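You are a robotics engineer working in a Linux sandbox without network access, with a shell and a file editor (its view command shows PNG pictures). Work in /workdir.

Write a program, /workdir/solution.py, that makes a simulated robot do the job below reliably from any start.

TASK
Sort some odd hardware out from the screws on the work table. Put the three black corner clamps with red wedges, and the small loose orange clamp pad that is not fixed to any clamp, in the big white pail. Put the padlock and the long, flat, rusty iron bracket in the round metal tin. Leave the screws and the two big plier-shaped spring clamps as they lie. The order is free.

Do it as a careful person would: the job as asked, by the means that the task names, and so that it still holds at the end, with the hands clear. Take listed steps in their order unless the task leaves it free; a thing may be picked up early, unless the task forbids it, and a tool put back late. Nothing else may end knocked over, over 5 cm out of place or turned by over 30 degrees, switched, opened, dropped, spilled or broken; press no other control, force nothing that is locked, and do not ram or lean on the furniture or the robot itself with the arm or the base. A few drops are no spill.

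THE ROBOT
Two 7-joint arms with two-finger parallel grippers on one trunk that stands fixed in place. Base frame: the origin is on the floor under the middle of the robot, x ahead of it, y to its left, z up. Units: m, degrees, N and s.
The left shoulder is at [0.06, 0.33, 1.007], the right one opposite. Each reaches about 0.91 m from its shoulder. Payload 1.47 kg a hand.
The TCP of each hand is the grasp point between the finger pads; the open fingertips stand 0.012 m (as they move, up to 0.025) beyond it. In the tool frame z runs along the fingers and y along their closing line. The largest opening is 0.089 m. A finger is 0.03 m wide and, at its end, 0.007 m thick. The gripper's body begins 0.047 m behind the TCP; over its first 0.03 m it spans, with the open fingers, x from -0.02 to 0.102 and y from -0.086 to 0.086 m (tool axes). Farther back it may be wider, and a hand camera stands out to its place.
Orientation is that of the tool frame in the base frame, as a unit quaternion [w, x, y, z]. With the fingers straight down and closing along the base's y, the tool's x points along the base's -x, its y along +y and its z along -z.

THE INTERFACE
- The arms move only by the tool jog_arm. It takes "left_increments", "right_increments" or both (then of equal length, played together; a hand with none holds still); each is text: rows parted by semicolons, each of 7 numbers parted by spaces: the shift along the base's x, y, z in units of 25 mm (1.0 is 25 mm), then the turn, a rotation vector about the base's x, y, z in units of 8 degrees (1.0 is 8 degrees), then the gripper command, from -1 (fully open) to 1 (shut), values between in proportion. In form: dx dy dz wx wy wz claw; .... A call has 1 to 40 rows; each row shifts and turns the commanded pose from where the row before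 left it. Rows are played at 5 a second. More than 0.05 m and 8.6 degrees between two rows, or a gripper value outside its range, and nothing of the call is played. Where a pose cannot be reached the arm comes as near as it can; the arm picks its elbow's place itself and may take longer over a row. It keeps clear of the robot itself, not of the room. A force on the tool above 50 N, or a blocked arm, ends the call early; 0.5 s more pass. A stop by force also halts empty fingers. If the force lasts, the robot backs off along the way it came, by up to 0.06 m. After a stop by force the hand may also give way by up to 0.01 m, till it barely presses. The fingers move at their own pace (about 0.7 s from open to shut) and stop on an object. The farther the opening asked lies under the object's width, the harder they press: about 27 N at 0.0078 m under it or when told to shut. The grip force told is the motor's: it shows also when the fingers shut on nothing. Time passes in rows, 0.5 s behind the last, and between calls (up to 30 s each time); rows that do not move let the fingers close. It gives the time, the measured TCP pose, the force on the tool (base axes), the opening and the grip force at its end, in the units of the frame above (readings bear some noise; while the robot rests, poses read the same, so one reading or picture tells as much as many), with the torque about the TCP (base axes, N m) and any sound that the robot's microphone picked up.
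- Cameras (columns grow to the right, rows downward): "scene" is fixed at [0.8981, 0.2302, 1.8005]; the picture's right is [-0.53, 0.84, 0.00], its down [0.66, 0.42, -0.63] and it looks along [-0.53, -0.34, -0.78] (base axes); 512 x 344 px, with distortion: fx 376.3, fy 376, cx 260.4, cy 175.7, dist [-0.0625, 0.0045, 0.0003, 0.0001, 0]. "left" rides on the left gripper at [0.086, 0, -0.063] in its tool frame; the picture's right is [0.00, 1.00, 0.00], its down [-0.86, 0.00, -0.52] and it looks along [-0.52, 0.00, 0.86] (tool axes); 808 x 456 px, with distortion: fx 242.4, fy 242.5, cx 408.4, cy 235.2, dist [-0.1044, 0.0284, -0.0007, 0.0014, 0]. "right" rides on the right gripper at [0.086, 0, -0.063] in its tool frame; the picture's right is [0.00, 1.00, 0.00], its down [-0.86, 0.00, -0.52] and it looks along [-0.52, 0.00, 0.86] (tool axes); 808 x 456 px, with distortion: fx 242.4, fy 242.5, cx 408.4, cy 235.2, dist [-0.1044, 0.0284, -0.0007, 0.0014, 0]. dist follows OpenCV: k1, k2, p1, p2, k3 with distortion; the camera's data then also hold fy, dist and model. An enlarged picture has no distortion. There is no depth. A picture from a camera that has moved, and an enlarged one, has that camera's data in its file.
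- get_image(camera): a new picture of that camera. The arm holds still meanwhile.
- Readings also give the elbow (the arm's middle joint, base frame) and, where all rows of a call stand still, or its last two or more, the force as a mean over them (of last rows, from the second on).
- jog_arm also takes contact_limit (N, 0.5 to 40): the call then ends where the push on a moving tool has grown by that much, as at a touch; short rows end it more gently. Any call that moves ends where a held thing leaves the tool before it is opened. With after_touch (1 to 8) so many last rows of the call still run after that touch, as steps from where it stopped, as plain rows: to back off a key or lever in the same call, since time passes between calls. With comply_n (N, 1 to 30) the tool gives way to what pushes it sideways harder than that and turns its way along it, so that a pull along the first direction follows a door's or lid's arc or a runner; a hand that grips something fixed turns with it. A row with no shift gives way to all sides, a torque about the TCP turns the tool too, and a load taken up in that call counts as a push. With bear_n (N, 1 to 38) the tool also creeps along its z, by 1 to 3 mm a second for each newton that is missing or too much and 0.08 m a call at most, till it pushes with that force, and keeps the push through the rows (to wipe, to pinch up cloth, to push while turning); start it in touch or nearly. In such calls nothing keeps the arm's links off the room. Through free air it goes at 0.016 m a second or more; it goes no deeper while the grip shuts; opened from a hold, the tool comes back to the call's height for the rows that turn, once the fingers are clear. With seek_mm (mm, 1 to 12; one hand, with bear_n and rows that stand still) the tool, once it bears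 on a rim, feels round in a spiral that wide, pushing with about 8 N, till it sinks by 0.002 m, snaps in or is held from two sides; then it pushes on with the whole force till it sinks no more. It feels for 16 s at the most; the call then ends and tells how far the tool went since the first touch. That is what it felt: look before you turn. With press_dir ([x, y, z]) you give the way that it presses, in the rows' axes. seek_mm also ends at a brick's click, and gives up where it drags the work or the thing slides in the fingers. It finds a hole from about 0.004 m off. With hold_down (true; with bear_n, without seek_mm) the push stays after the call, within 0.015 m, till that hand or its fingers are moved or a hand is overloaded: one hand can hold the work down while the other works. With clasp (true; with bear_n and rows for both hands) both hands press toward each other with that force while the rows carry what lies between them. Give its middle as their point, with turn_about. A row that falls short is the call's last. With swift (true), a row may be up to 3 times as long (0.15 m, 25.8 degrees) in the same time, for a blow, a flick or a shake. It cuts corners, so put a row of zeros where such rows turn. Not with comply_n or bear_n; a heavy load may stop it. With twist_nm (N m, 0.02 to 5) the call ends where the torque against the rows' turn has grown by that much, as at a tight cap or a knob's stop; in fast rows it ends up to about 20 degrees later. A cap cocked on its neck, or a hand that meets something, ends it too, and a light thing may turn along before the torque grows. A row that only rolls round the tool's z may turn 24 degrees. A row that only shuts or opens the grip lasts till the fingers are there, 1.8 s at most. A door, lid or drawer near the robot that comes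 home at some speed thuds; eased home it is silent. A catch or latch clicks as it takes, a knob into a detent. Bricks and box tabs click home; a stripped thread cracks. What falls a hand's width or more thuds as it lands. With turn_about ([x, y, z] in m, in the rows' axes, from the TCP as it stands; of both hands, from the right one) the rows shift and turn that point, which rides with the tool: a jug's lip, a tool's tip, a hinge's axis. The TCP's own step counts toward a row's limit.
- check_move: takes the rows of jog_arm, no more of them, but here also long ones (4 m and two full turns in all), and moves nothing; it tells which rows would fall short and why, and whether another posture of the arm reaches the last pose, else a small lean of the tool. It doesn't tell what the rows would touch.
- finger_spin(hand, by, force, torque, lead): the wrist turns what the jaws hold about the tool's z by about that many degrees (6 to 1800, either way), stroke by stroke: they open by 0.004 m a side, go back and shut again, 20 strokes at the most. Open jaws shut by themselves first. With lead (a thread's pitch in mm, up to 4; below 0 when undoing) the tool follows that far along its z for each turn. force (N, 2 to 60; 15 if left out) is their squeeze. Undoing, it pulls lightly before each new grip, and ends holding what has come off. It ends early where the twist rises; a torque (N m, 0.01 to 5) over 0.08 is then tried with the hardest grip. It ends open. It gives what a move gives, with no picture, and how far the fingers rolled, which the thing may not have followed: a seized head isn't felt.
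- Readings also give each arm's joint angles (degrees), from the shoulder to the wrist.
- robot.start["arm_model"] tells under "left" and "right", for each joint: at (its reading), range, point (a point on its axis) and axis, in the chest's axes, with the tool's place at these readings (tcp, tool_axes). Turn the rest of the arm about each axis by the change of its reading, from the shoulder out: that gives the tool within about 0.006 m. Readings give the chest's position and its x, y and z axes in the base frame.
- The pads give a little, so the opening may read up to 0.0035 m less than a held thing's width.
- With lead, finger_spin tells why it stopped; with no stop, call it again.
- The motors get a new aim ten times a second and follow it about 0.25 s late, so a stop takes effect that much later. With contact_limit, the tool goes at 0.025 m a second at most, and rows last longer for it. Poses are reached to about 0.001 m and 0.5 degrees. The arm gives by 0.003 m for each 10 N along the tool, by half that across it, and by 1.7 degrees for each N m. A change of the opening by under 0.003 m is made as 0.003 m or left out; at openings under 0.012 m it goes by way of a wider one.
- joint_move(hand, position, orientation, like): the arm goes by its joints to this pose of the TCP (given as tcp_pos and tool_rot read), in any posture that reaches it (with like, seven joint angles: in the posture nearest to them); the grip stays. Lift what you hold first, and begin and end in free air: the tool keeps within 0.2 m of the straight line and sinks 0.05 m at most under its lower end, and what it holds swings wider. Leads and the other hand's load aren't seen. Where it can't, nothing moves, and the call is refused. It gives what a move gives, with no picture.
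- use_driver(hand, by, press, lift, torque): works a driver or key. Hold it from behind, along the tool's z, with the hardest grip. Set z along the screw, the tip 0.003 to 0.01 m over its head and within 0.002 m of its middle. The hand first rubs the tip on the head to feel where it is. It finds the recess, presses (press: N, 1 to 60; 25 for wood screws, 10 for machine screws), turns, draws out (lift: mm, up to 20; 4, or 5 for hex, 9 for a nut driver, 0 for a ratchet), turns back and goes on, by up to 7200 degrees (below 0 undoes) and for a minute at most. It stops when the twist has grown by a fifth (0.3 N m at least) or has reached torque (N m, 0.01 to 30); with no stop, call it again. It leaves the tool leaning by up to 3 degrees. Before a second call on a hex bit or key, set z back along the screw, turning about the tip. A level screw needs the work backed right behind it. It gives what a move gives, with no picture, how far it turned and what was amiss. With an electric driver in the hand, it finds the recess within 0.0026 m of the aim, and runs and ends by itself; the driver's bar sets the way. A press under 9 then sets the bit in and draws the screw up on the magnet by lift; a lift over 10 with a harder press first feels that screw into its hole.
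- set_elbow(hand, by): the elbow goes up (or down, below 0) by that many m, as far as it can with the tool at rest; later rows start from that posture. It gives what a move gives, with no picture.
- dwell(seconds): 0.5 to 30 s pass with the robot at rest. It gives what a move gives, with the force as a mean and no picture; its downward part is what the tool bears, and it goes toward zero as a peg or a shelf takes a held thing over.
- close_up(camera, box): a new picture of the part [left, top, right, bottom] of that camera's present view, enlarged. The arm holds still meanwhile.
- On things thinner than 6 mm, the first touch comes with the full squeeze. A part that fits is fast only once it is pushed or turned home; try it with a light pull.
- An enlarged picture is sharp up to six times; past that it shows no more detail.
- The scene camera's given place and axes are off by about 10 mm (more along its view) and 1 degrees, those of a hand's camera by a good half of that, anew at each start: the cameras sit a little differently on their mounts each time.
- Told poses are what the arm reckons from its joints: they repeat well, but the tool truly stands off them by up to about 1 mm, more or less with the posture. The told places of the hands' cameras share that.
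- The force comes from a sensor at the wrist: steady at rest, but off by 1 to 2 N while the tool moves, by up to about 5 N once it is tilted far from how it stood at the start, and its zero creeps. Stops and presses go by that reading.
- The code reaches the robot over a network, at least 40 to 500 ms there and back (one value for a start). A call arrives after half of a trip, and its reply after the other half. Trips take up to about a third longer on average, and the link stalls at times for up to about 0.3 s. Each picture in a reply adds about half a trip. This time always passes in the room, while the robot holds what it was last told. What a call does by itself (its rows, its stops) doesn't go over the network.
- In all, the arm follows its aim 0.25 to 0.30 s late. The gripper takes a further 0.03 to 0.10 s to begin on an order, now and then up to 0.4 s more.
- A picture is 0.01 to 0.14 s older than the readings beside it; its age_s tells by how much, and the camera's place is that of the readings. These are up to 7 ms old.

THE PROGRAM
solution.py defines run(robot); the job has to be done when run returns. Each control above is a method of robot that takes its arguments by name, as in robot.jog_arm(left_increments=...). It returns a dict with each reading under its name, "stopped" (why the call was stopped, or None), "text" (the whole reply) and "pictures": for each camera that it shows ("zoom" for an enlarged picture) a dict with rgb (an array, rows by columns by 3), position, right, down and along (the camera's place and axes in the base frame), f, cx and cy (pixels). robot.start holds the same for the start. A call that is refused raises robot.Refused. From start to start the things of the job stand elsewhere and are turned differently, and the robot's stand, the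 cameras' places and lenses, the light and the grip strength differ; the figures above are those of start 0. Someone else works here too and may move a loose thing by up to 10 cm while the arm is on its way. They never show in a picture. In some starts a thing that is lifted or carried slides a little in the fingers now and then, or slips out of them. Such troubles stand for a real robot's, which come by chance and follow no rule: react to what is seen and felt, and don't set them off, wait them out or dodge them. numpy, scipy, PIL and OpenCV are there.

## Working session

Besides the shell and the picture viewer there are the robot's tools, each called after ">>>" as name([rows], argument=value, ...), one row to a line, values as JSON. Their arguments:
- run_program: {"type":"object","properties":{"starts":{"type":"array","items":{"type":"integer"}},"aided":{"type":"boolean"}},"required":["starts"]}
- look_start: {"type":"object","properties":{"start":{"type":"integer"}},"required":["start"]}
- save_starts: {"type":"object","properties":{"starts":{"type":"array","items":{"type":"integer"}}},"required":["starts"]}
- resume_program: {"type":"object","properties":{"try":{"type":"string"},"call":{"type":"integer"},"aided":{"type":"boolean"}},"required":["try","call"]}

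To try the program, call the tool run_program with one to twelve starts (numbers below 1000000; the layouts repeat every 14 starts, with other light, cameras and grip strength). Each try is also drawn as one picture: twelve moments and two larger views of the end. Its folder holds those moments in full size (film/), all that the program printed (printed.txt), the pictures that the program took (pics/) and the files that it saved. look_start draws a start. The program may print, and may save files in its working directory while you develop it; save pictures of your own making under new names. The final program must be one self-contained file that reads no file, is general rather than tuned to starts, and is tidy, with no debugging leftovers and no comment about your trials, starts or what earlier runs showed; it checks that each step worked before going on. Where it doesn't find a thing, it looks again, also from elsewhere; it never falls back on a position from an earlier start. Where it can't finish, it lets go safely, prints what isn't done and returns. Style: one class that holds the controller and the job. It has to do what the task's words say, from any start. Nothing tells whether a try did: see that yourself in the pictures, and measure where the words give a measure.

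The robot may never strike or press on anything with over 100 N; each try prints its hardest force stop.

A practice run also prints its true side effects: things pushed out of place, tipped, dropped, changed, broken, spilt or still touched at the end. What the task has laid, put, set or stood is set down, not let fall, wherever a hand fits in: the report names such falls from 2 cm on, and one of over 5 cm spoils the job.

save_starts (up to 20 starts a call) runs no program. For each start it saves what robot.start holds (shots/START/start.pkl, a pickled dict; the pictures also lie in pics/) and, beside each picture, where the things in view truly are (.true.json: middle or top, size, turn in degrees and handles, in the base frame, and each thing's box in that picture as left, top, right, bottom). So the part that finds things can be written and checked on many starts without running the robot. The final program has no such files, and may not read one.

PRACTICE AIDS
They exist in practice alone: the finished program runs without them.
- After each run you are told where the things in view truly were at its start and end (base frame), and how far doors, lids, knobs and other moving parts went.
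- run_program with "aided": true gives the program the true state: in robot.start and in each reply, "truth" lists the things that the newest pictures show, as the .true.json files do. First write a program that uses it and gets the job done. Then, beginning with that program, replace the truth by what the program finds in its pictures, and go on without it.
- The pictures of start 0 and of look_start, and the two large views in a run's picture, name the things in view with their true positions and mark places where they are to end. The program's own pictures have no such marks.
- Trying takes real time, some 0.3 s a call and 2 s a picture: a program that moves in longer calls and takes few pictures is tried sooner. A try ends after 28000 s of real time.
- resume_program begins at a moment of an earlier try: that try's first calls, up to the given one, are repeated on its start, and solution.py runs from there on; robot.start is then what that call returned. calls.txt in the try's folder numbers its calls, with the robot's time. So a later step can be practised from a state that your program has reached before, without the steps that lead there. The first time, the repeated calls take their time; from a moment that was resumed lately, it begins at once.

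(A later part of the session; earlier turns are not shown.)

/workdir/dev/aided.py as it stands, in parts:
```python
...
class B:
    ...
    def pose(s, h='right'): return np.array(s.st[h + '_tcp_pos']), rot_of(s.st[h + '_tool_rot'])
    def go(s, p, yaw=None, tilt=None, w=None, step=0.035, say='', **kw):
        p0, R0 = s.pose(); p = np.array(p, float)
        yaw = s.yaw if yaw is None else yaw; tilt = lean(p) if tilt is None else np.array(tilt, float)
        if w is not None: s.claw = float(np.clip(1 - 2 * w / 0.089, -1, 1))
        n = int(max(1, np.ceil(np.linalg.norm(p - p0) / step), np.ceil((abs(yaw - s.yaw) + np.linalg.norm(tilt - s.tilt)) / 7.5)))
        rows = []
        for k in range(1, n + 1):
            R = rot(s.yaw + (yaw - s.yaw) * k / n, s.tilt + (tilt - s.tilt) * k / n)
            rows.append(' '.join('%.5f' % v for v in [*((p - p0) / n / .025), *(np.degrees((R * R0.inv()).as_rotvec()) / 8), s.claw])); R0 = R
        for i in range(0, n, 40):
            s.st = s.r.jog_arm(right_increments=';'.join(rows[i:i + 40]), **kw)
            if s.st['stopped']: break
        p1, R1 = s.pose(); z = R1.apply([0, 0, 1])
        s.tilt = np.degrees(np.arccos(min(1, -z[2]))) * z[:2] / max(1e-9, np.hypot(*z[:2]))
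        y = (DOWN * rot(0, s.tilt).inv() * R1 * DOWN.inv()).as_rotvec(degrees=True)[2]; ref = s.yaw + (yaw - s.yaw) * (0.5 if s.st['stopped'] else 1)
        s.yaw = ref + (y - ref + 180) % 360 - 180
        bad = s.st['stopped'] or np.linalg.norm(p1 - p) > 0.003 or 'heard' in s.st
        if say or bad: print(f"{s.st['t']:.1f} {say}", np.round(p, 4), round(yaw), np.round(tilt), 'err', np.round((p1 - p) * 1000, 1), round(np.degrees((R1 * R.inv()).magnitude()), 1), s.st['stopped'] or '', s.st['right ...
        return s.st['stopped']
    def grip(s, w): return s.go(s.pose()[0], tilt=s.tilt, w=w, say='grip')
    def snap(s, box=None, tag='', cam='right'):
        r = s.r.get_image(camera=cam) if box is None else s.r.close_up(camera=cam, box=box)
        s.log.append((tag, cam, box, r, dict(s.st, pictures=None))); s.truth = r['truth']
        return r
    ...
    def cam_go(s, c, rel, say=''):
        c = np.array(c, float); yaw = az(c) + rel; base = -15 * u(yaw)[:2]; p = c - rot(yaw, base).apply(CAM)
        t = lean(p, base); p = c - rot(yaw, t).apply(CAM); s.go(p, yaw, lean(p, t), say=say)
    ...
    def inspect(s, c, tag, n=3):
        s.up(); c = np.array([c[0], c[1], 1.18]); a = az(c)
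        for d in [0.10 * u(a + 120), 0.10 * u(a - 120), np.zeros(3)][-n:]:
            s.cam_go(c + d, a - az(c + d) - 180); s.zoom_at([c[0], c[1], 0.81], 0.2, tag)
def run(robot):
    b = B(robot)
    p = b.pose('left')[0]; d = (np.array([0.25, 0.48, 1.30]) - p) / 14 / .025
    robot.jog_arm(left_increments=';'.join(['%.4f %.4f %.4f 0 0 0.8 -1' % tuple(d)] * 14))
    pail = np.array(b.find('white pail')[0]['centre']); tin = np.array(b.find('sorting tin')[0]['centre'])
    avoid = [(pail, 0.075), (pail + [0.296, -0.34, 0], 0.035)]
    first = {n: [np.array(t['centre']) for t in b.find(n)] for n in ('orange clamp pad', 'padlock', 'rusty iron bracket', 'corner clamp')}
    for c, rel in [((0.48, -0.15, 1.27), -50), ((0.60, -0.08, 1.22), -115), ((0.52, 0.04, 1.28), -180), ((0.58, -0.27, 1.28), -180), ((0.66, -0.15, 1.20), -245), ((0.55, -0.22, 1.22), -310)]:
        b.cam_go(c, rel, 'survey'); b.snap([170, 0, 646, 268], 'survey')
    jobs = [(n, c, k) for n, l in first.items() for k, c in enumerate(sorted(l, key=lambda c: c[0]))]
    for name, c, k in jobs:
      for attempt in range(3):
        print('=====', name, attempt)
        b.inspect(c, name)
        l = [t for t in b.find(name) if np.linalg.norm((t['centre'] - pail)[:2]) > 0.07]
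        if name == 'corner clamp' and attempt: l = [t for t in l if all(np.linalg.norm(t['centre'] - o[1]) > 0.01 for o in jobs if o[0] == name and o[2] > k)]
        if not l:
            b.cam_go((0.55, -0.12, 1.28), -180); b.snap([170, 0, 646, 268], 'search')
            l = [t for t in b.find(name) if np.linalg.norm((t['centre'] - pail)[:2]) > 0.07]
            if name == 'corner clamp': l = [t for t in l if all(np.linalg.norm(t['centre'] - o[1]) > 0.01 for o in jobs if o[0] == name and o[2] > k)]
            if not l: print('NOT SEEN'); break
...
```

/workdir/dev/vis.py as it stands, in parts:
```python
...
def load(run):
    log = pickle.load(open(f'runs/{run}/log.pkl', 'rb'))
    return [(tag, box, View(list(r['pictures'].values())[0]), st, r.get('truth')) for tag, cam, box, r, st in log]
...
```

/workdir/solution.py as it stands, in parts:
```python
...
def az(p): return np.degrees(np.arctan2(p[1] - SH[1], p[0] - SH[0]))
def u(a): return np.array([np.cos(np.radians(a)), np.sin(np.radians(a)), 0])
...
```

View /workdir/pics/sv.png

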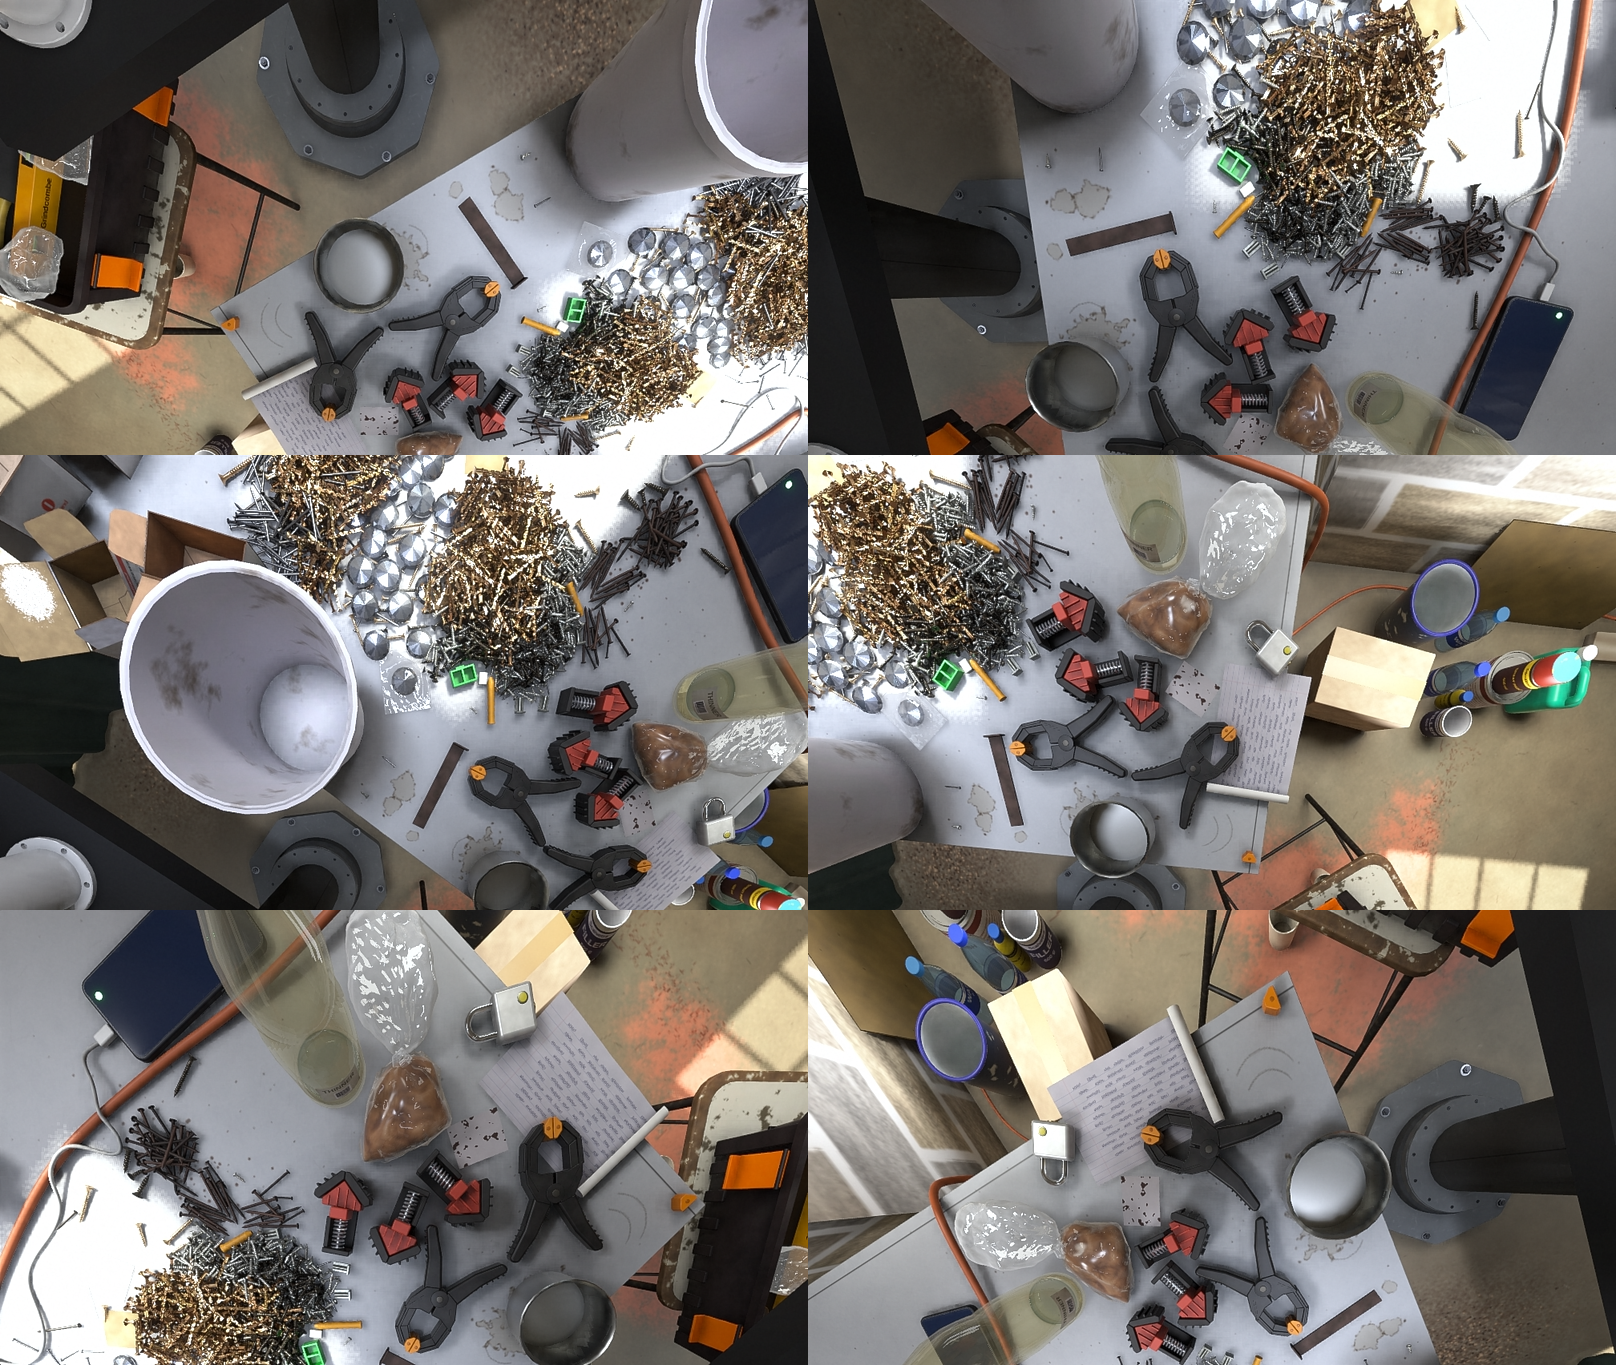

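```bash
cd /workdir && cat > dev/t5.py <<'E'
import sys; sys.path.insert(0,'dev')
from vis import *
L=load('009_start0')
def mont(ids,out,c=2):
    ims=[L[i][2].rgb[:455] for i in ids]
    cv2.imwrite(out,np.vstack([np.hstack(ims[i:i+c]) for i in range(0,len(ims),c)])[...,::-1])
mont([8,14,20,34,46,52],'pics/a.png'); mont([9,10,29,31,35,37],'pics/b.png')
E
python3 dev/t5.py
```

```text
(no output)
```

View /workdir/pics/a.png

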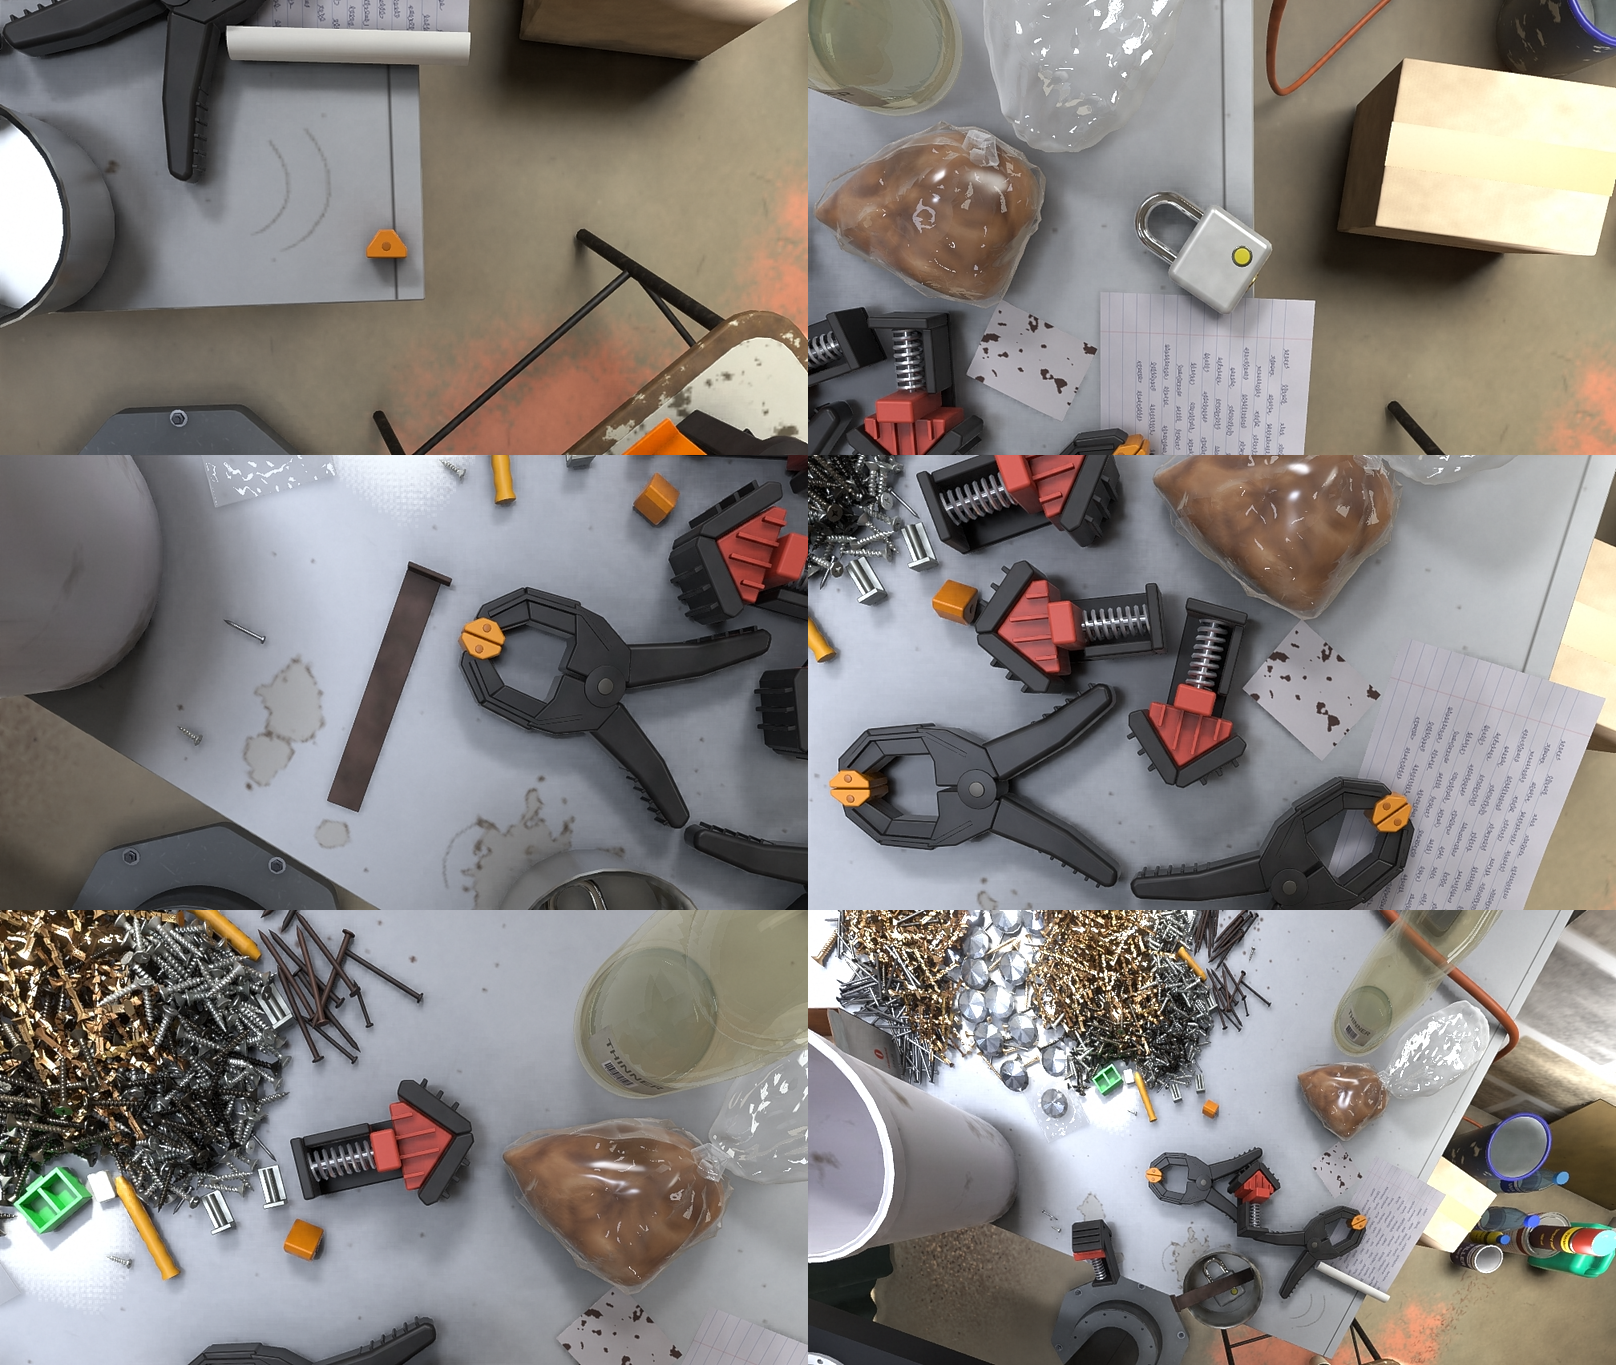

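View /workdir/pics/b.png

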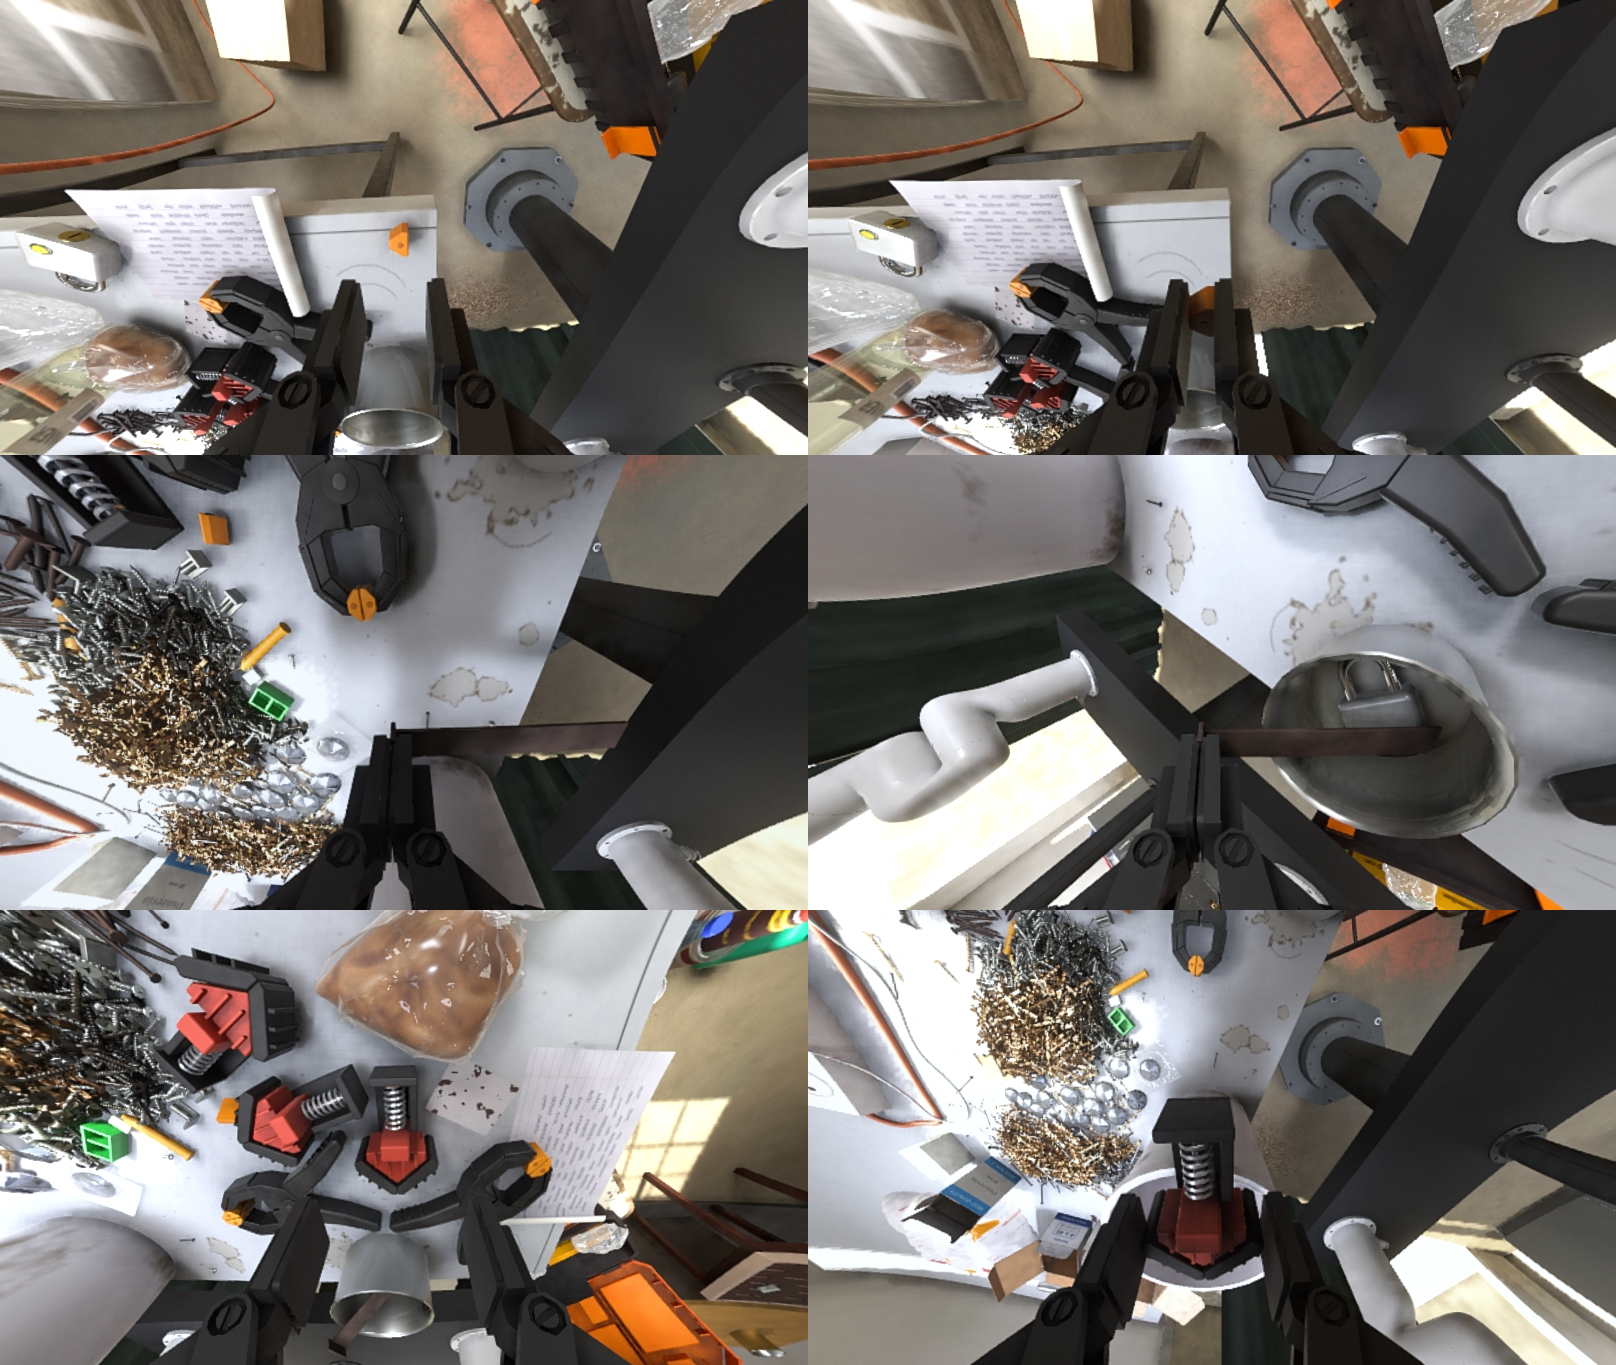

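```bash
cd /workdir && python3 - <<'E'
import re
s=open('dev/aided.py').read()
head=s[:s.index('def run(robot):')]
head=head.replace("step=0.035","step=0.045").replace("/ 7.5)))","/ 8)))")
head=head.replace("        return s.st['stopped']\n    def grip","""        J = s.st['right_joint angles']
        if abs(J[2]) > 20 and abs(J[1]) > 8 and not s.st['stopped']:
            t0 = s.st['t']; s.st = s.r.set_elbow(hand='right', by=0.2)
            print('elbow', np.round(J).astype(int), np.round(s.st['right_joint angles']).astype(int), round(s.st['t'] - t0, 1), np.round((s.pose()[0] - p1) * 1000, 1), s.st['stopped'], s.st['text'][:80].replace('\\n', ' '))
        return s.st['stopped']
    def grip""")
open('dev/collect.py','w').write(head+'''def run(robot):
    b = B(robot)
    p = b.pose('left')[0]; d = (np.array([0.25, 0.48, 1.30]) - p) / 14 / .025
    robot.jog_arm(left_increments=';'.join(['%.4f %.4f %.4f 0 0 0.8 -1' % tuple(d)] * 14))
    seen = {}
    for c, rel in [((0.48, -0.08, 1.29), -50), ((0.61, 0.00, 1.25), -110), ((0.50, 0.08, 1.29), -170), ((0.67, -0.14, 1.20), -220), ((0.58, -0.30, 1.28), -265), ((0.50, -0.22, 1.22), -310)]:
        b.cam_go(c, rel, 'survey'); b.snap([170, 0, 646, 268], 'survey')
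        for t in b.truth: seen[t['name'], tuple(np.round(t['centre'], 2))] = np.array(t['centre'])
    for name in ('orange clamp pad', 'padlock', 'corner clamp', 'rusty iron bracket'):
        b.inspect(np.mean([c for (n, _), c in seen.items() if n == name], 0), name)
    print(b.st['t'], b.st['right_joint angles'])
    pickle.dump(b.log, open('log.pkl', 'wb'))
''')
E
cp dev/collect.py solution.py
```

```text
(no output)
```

>>> run_program(starts=[1], aided=true)

```text
start 1: the program ran to its end; ended at 74 s after 45 calls; force stops 0; side effects: none; picture: runs/010_start1/film.png
truly, at the start (base frame, m): padlock middle [0.698, -0.299, 0.809], turned -142.0 degrees; sorting tin middle [0.467, -0.17, 0.829], turned -90.0 degrees; corner clamp middle [0.627, -0.195, 0.817], turned 178.0 degrees; white pail middle [0.482, 0.14, 0.9], turned -90.0 degrees; corner clamp middle [0.644, -0.138, 0.817], turned 108.0 degrees; corner clamp middle [0.694, -0.109, 0.817], turned -60.0 degrees; orange clamp pad middle [0.448, -0.323, 0.807], turned -105.0 degrees; rusty iron bracket middle [0.46, -0.016, 0.806], turned -176.0 degrees; tuck tab middle [0.468, 0.26, 0.884], turned to 70.0 degrees (shut 5.0, open 100.0); small carton lid middle [0.494, 0.271, 0.87], turned to 158.0 degrees (shut 0.0, open 200.0); side flap middle [0.557, 0.245, 0.872], turned to 112.0 degrees (shut 0.0, open 200.0); side flap middle [0.434, 0.323, 0.865], turned to 72.0 degrees (shut 0.0, open 200.0); side flap middle [0.516, 0.341, 0.866], turned to 152.0 degrees (shut 0.0, open 200.0); bagged 30 mm crystal button middle [0.582, 0.079, 0.804], turned -90.0 degrees; tuck tab middle [0.384, 0.399, 0.887], turned to 72.0 degrees (shut 5.0, open 100.0); small clear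 bag middle [0.583, 0.079, 0.802]
truly, at the end (base frame, m): padlock middle [0.698, -0.299, 0.809], turned -142.0 degrees; sorting tin middle [0.467, -0.17, 0.829], turned -90.0 degrees; corner clamp middle [0.627, -0.195, 0.817], turned 178.0 degrees; white pail middle [0.482, 0.14, 0.9], turned -90.0 degrees; corner clamp middle [0.644, -0.138, 0.817], turned 108.0 degrees; corner clamp middle [0.694, -0.109, 0.817], turned -60.0 degrees; orange clamp pad middle [0.448, -0.323, 0.807], turned -105.0 degrees; rusty iron bracket middle [0.46, -0.016, 0.806], turned -176.0 degrees; 3 x 12 mm zinc screw middle [0.45, 0.04, 0.802], turned -90.0 degrees; spring clamp middle [0.544, -0.11, 0.81], turned 102.0 degrees; 20 mm nail middle [0.5, 0.04, 0.801], turned -90.0 degrees; clamp handle middle [0.585, -0.102, 0.81], turned to -0.0 degrees (shut 0.0, open 46.0); bagged 30 mm crystal button middle [0.582, 0.079, 0.804], turned -90.0 degrees; red clamp wedge middle [0.64, -0.128, 0.82], slid to -0.0 (shut 0.0, open 0.02); 50 mm yellow wall plug middle [0.627, -0.013, 0.804], turned -138.0 degrees; small clear bag middle [0.583, 0.079, 0.802]
truly, parts that move: tuck tab turns from 5 (shut) to 100 (open) degrees: 70 at the start, 70 to 70 on the way, 70 at the end; small carton lid turns from 0 (shut) to 200 (open) degrees: 158 at the start, 158 to 158 on the way, 158 at the end; side flap turns from 0 (shut) to 200 (open) degrees: 112 at the start, 112 to 112 on the way, 112 at the end; side flap turns from 0 (shut) to 200 (open) degrees: 72 at the start, 72 to 72 on the way, 72 at the end; side flap turns from 0 (shut) to 200 (open) degrees: 152 at the start, 152 to 152 on the way, 152 at the end; tuck tab turns from 5 (shut) to 100 (open) degrees: 72 at the start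, 72 to 72 on the way, 72 at the end; tuck tab turns from 5 (shut) to 100 (open) degrees: 68 at the start, 68 to 68 on the way, 68 at the end; green door curtain turns from -1 (shut) to 80 (open) degrees: 0.7 at the start, 0.7 to 0.7 on the way, 0.7 at the end
6.7 survey [ 0.5573 -0.0965  1.2185] -19 [ 1. 12.] err [-0.9 -0.4  1. ] 0.4  [-0.1, 0.1, -0.1] 0.0888 [  34   22  -24   48   21  106 -142] 
elbow [  34   22  -24   48   21  106 -142] [  34   22  -24   48   21  106 -142] 1.2 [0.  0.1 0. ] None t: 7.9 left_tcp_pos: [0.2493, 0.4802, 1.3003] left_tool_rot: [-0.001, -0.704, 0.
12.0 survey [ 0.6309 -0.0614  1.1654] -79 [ 4. 18.] err [ 0.8  0.1 -0.9] 0.4  [-0.3, -0.1, 0.1] 0.0888 [ 32  32 -27  46  31  95 -85] 
elbow [ 32  32 -27  46  31  95 -85] [ 32  32 -27  46  31  95 -85] 1.3 [0.  0.  0.3] None t: 13.3 left_tcp_pos: [0.2493, 0.4803, 1.3003] left_tool_rot: [-0.001, -0.704, 0
16.4 survey [0.4598 0.0267 1.2069] -127 [ 9. 12.] err [-0.9 -0.1 -0.2] 0.1  [0.2, -0.2, -0.4] 0.0888 [ 70   5 -32  77   6  85 -14] 
20.4 survey [ 0.6084 -0.1142  1.1169] -203 [14. -6.] err [ 1.4 -0.3  0.4] 0.2  [-0.7, -0.1, -0.2] 0.0888 [ 63  20 -48  77   5  78  40] 
elbow [ 63  20 -48  77   5  78  40] [ 48  16 -27  77  -3  78  45] 1.5 [-0.1  0.8  0. ] None t: 21.9 left_tcp_pos: [0.2493, 0.4803, 1.3003] left_tool_rot: [-0.001, -0.704, 0
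25.6 survey [ 0.5704 -0.2339  1.1969] -262 [  2. -15.] err [-0.1 -0.2 -0.3] 0.3  [-0.2, 0.5, -0.3] 0.0888 [ 43  20 -37  57  -3 106  88] 
elbow [ 43  20 -37  57  -3 106  88] [ 43  20 -37  57  -3 106  89] 1.2 [-0.3  0.4  0.3] None t: 26.8 left_tcp_pos: [0.2493, 0.4803, 1.3003] left_tool_rot: [-0.001, -0.704, 0
29.5 survey [ 0.5292 -0.16    1.1369] -296 [ -7. -13.] err [ 0.2 -0.4 -0.6] 0.3  [-0.1, -0.5, -0.1] 0.0888 [ 52  22 -38  64   2 108 131] 
elbow [ 52  22 -38  64   2 108 131] [ 51  22 -38  64   2 109 131] 1.3 [0.2 0.5 0.1] None t: 30.8 left_tcp_pos: [0.2493, 0.4803, 1.3003] left_tool_rot: [-0.001, -0.704, 0
elbow [ 68 -58 -24 137 -32  88  51] [ 44 -52 -12 139 -18  80  36] 1.6 [ 0.  -0.2  0.6] None t: 37.5 left_tcp_pos: [0.2493, 0.4804, 1.3003] left_tool_rot: [-0.001, -0.704, 0
elbow [ 37 -64 -29 138 -31  87  16] [-11 -50  -6 139   0  76 -17] 1.9 [0.2 0.2 0.2] None t: 42.4 left_tcp_pos: [0.2494, 0.4804, 1.3003] left_tool_rot: [-0.001, -0.704, 0
elbow [ 14 -32  29 125  15  68   0] [ 24 -29  22 125   9  67   4] 1.5 [-0.2  0.1 -0.1] None t: 67.2 left_tcp_pos: [0.2494, 0.4801, 1.3002] left_tool_rot: [-0.001, -0.704, 0
73.2 [21.5, -19.9, 13.6, 119.6, 6.2, 65.0, -5.1]
```

```bash
cd /workdir && python3 - <<'E'
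s=open('dev/collect.py').read()
s=s.replace("if abs(J[2]) > 20 and abs(J[1]) > 8 and not s.st['stopped']:","side = (np.array(s.st['right_elbow']) - SH) @ u(az(p1 - 0.247 * z) + 90)\n        if abs(side) > 0.06 and not s.st['stopped']:")
s=s.replace("print('elbow', np.round(J)","print('elbow', round(side, 3), np.round(J)").replace(", round(s.st['t'] - t0, 1), np.round((s.pose()[0] - p1) * 1000, 1), s.st['stopped'], s.st['text'][:80].replace('\\n', ' '))",")")
s=s.replace("b.cam_go(c, rel, 'survey')","b.cam_go(c, rel)")
open('dev/collect.py','w').write(s)
E
cp dev/collect.py solution.py; grep -n "elbow" solution.py; tail -5 runs/010_start1/calls.txt; cat runs/010_start1/printed.txt | tail -3; python3 - <<'E'
import json,glob,numpy as np
for s in range(14):
    d={}
    for f in glob.glob(f'/workdir/shots/{s}/pics/*.true.json'):
        j=json.load(open(f)); j=j if isinstance(j,list) else j.get('things',j)
        for t in j:
            if t['name'] in('padlock','sorting tin','orange clamp pad','rusty iron bracket','white pail','corner clamp'): d[t['name'],tuple(t['centre'])]=t
    tin=[np.array(k[1]) for k in d if k[0]=='sorting tin']
    o=tin[0]-[0.467,-0.17,0.829] if tin else np.zeros(3)
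    print(s,np.round(o[:2],3),' '.join(f"{k[0].split()[-1]}{tuple(np.round((np.array(k[1])-o)[:2],3).tolist())}{int(t['yaw'])}" for k,t in sorted(d.items()) if k[0]!='sorting tin'))
E
```

```text
42:        side = (np.array(s.st['right_elbow']) - SH) @ u(az(p1 - 0.247 * z) + 90)
44:            t0 = s.st['t']; s.st = s.r.set_elbow(hand='right', by=0.2)
45:            print('elbow', round(side, 3), np.round(J).astype(int), np.round(s.st['right_joint angles']).astype(int))
41 67.5 s close_up
42 70.3 s jog_arm
43 70.7 s close_up
44 73.2 s jog_arm
45 73.6 s close_up
elbow [ 37 -64 -29 138 -31  87  16] [-11 -50  -6 139   0  76 -17] 1.9 [0.2 0.2 0.2] None t: 42.4 left_tcp_pos: [0.2494, 0.4804, 1.3003] left_tool_rot: [-0.001, -0.704, 0
elbow [ 14 -32  29 125  15  68   0] [ 24 -29  22 125   9  67   4] 1.5 [-0.2  0.1 -0.1] None t: 67.2 left_tcp_pos: [0.2494, 0.4801, 1.3002] left_tool_rot: [-0.001, -0.704, 0
73.2 [21.5, -19.9, 13.6, 119.6, 6.2, 65.0, -5.1]
0 [0. 0.] clamp(0.627, -0.195)178 clamp(0.644, -0.138)108 clamp(0.694, -0.109)-60 pad(0.45, -0.335)-92 padlock(0.694, -0.325)-35 bracket(0.513, -0.029)-168 pail(0.482, 0.14)-90
1 [0. 0.] clamp(0.627, -0.195)178 clamp(0.644, -0.138)108 clamp(0.694, -0.109)-60 pad(0.448, -0.323)-105 padlock(0.698, -0.299)-142 bracket(0.46, -0.016)-176 pail(0.482, 0.14)-90
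2 [-0.05  0.  ] clamp(0.627, -0.195)178 clamp(0.644, -0.138)108 clamp(0.694, -0.109)-60 pad(0.476, -0.305)143 padlock(0.693, -0.304)54 bracket(0.513, -0.029)-168 pail(0.482, 0.14)-90
3 [0. 0.] clamp(0.627, -0.195)178 clamp(0.644, -0.138)108 clamp(0.694, -0.109)-60 pad(0.439, -0.073)48 padlock(0.686, -0.288)-128 bracket(0.513, -0.029)-168 pail(0.482, 0.14)-90
4 [ 0.   -0.05] clamp(0.627, -0.195)178 clamp(0.644, -0.138)108 clamp(0.694, -0.109)-60 pad(0.445, -0.309)-80 padlock(0.678, -0.302)39 bracket(0.466, 0.003)8 pail(0.482, 0.14)-90
5 [-0.05  0.05] clamp(0.627, -0.195)178 clamp(0.644, -0.138)108 clamp(0.694, -0.109)-60 pad(0.458, -0.101)-105 padlock(0.686, -0.288)-128 bracket(0.534, -0.016)-175 pail(0.482, 0.14)-90
6 [-0.05  0.05] clamp(0.627, -0.195)178 clamp(0.644, -0.138)108 clamp(0.694, -0.109)-60 pad(0.449, -0.307)85 padlock(0.687, -0.297)-107 bracket(0.513, -0.029)-168 pail(0.482, 0.14)-90
7 [ 0.   -0.05] clamp(0.627, -0.195)178 clamp(0.644, -0.138)108 clamp(0.694, -0.109)-60 pad(0.451, -0.301)-100 padlock(0.702, -0.314)178 bracket(0.513, -0.029)-168 pail(0.482, 0.14)-90
8 [-0.05 -0.05] clamp(0.627, -0.195)178 clamp(0.644, -0.138)108 clamp(0.694, -0.109)-60 pad(0.469, -0.1)-74 padlock(0.686, -0.288)-128 bracket(0.513, -0.029)-168 pail(0.482, 0.14)-90
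9 [0. 0.] clamp(0.627, -0.195)178 clamp(0.644, -0.138)108 clamp(0.694, -0.109)-60 pad(0.449, -0.322)101 padlock(0.686, -0.296)64 bracket(0.461, -0.064)26 pail(0.482, 0.14)-90
10 [ 0.05 -0.05] clamp(0.627, -0.195)178 clamp(0.644, -0.138)108 clamp(0.694, -0.109)-60 pad(0.441, -0.305)-53 padlock(0.69, -0.323)131 bracket(0.513, -0.029)-168 pail(0.482, 0.14)-90
11 [0. 0.] clamp(0.627, -0.195)178 clamp(0.644, -0.138)108 clamp(0.694, -0.109)-60 pad(0.44, -0.298)-30 padlock(0.686, -0.288)-128 bracket(0.513, -0.029)-168 pail(0.482, 0.14)-90
12 [-0.05  0.05] clamp(0.627, -0.195)178 clamp(0.644, -0.138)108 clamp(0.694, -0.109)-60 pad(0.465, -0.331)-14 padlock(0.686, -0.288)-128 bracket(0.513, -0.029)-168 pail(0.482, 0.14)-90
13 [0. 0.] clamp(0.627, -0.195)178 clamp(0.644, -0.138)108 clamp(0.694, -0.109)-60 pad(0.446, -0.284)168 padlock(0.686, -0.288)-128 bracket(0.513, -0.029)-168 pail(0.482, 0.14)-90
```

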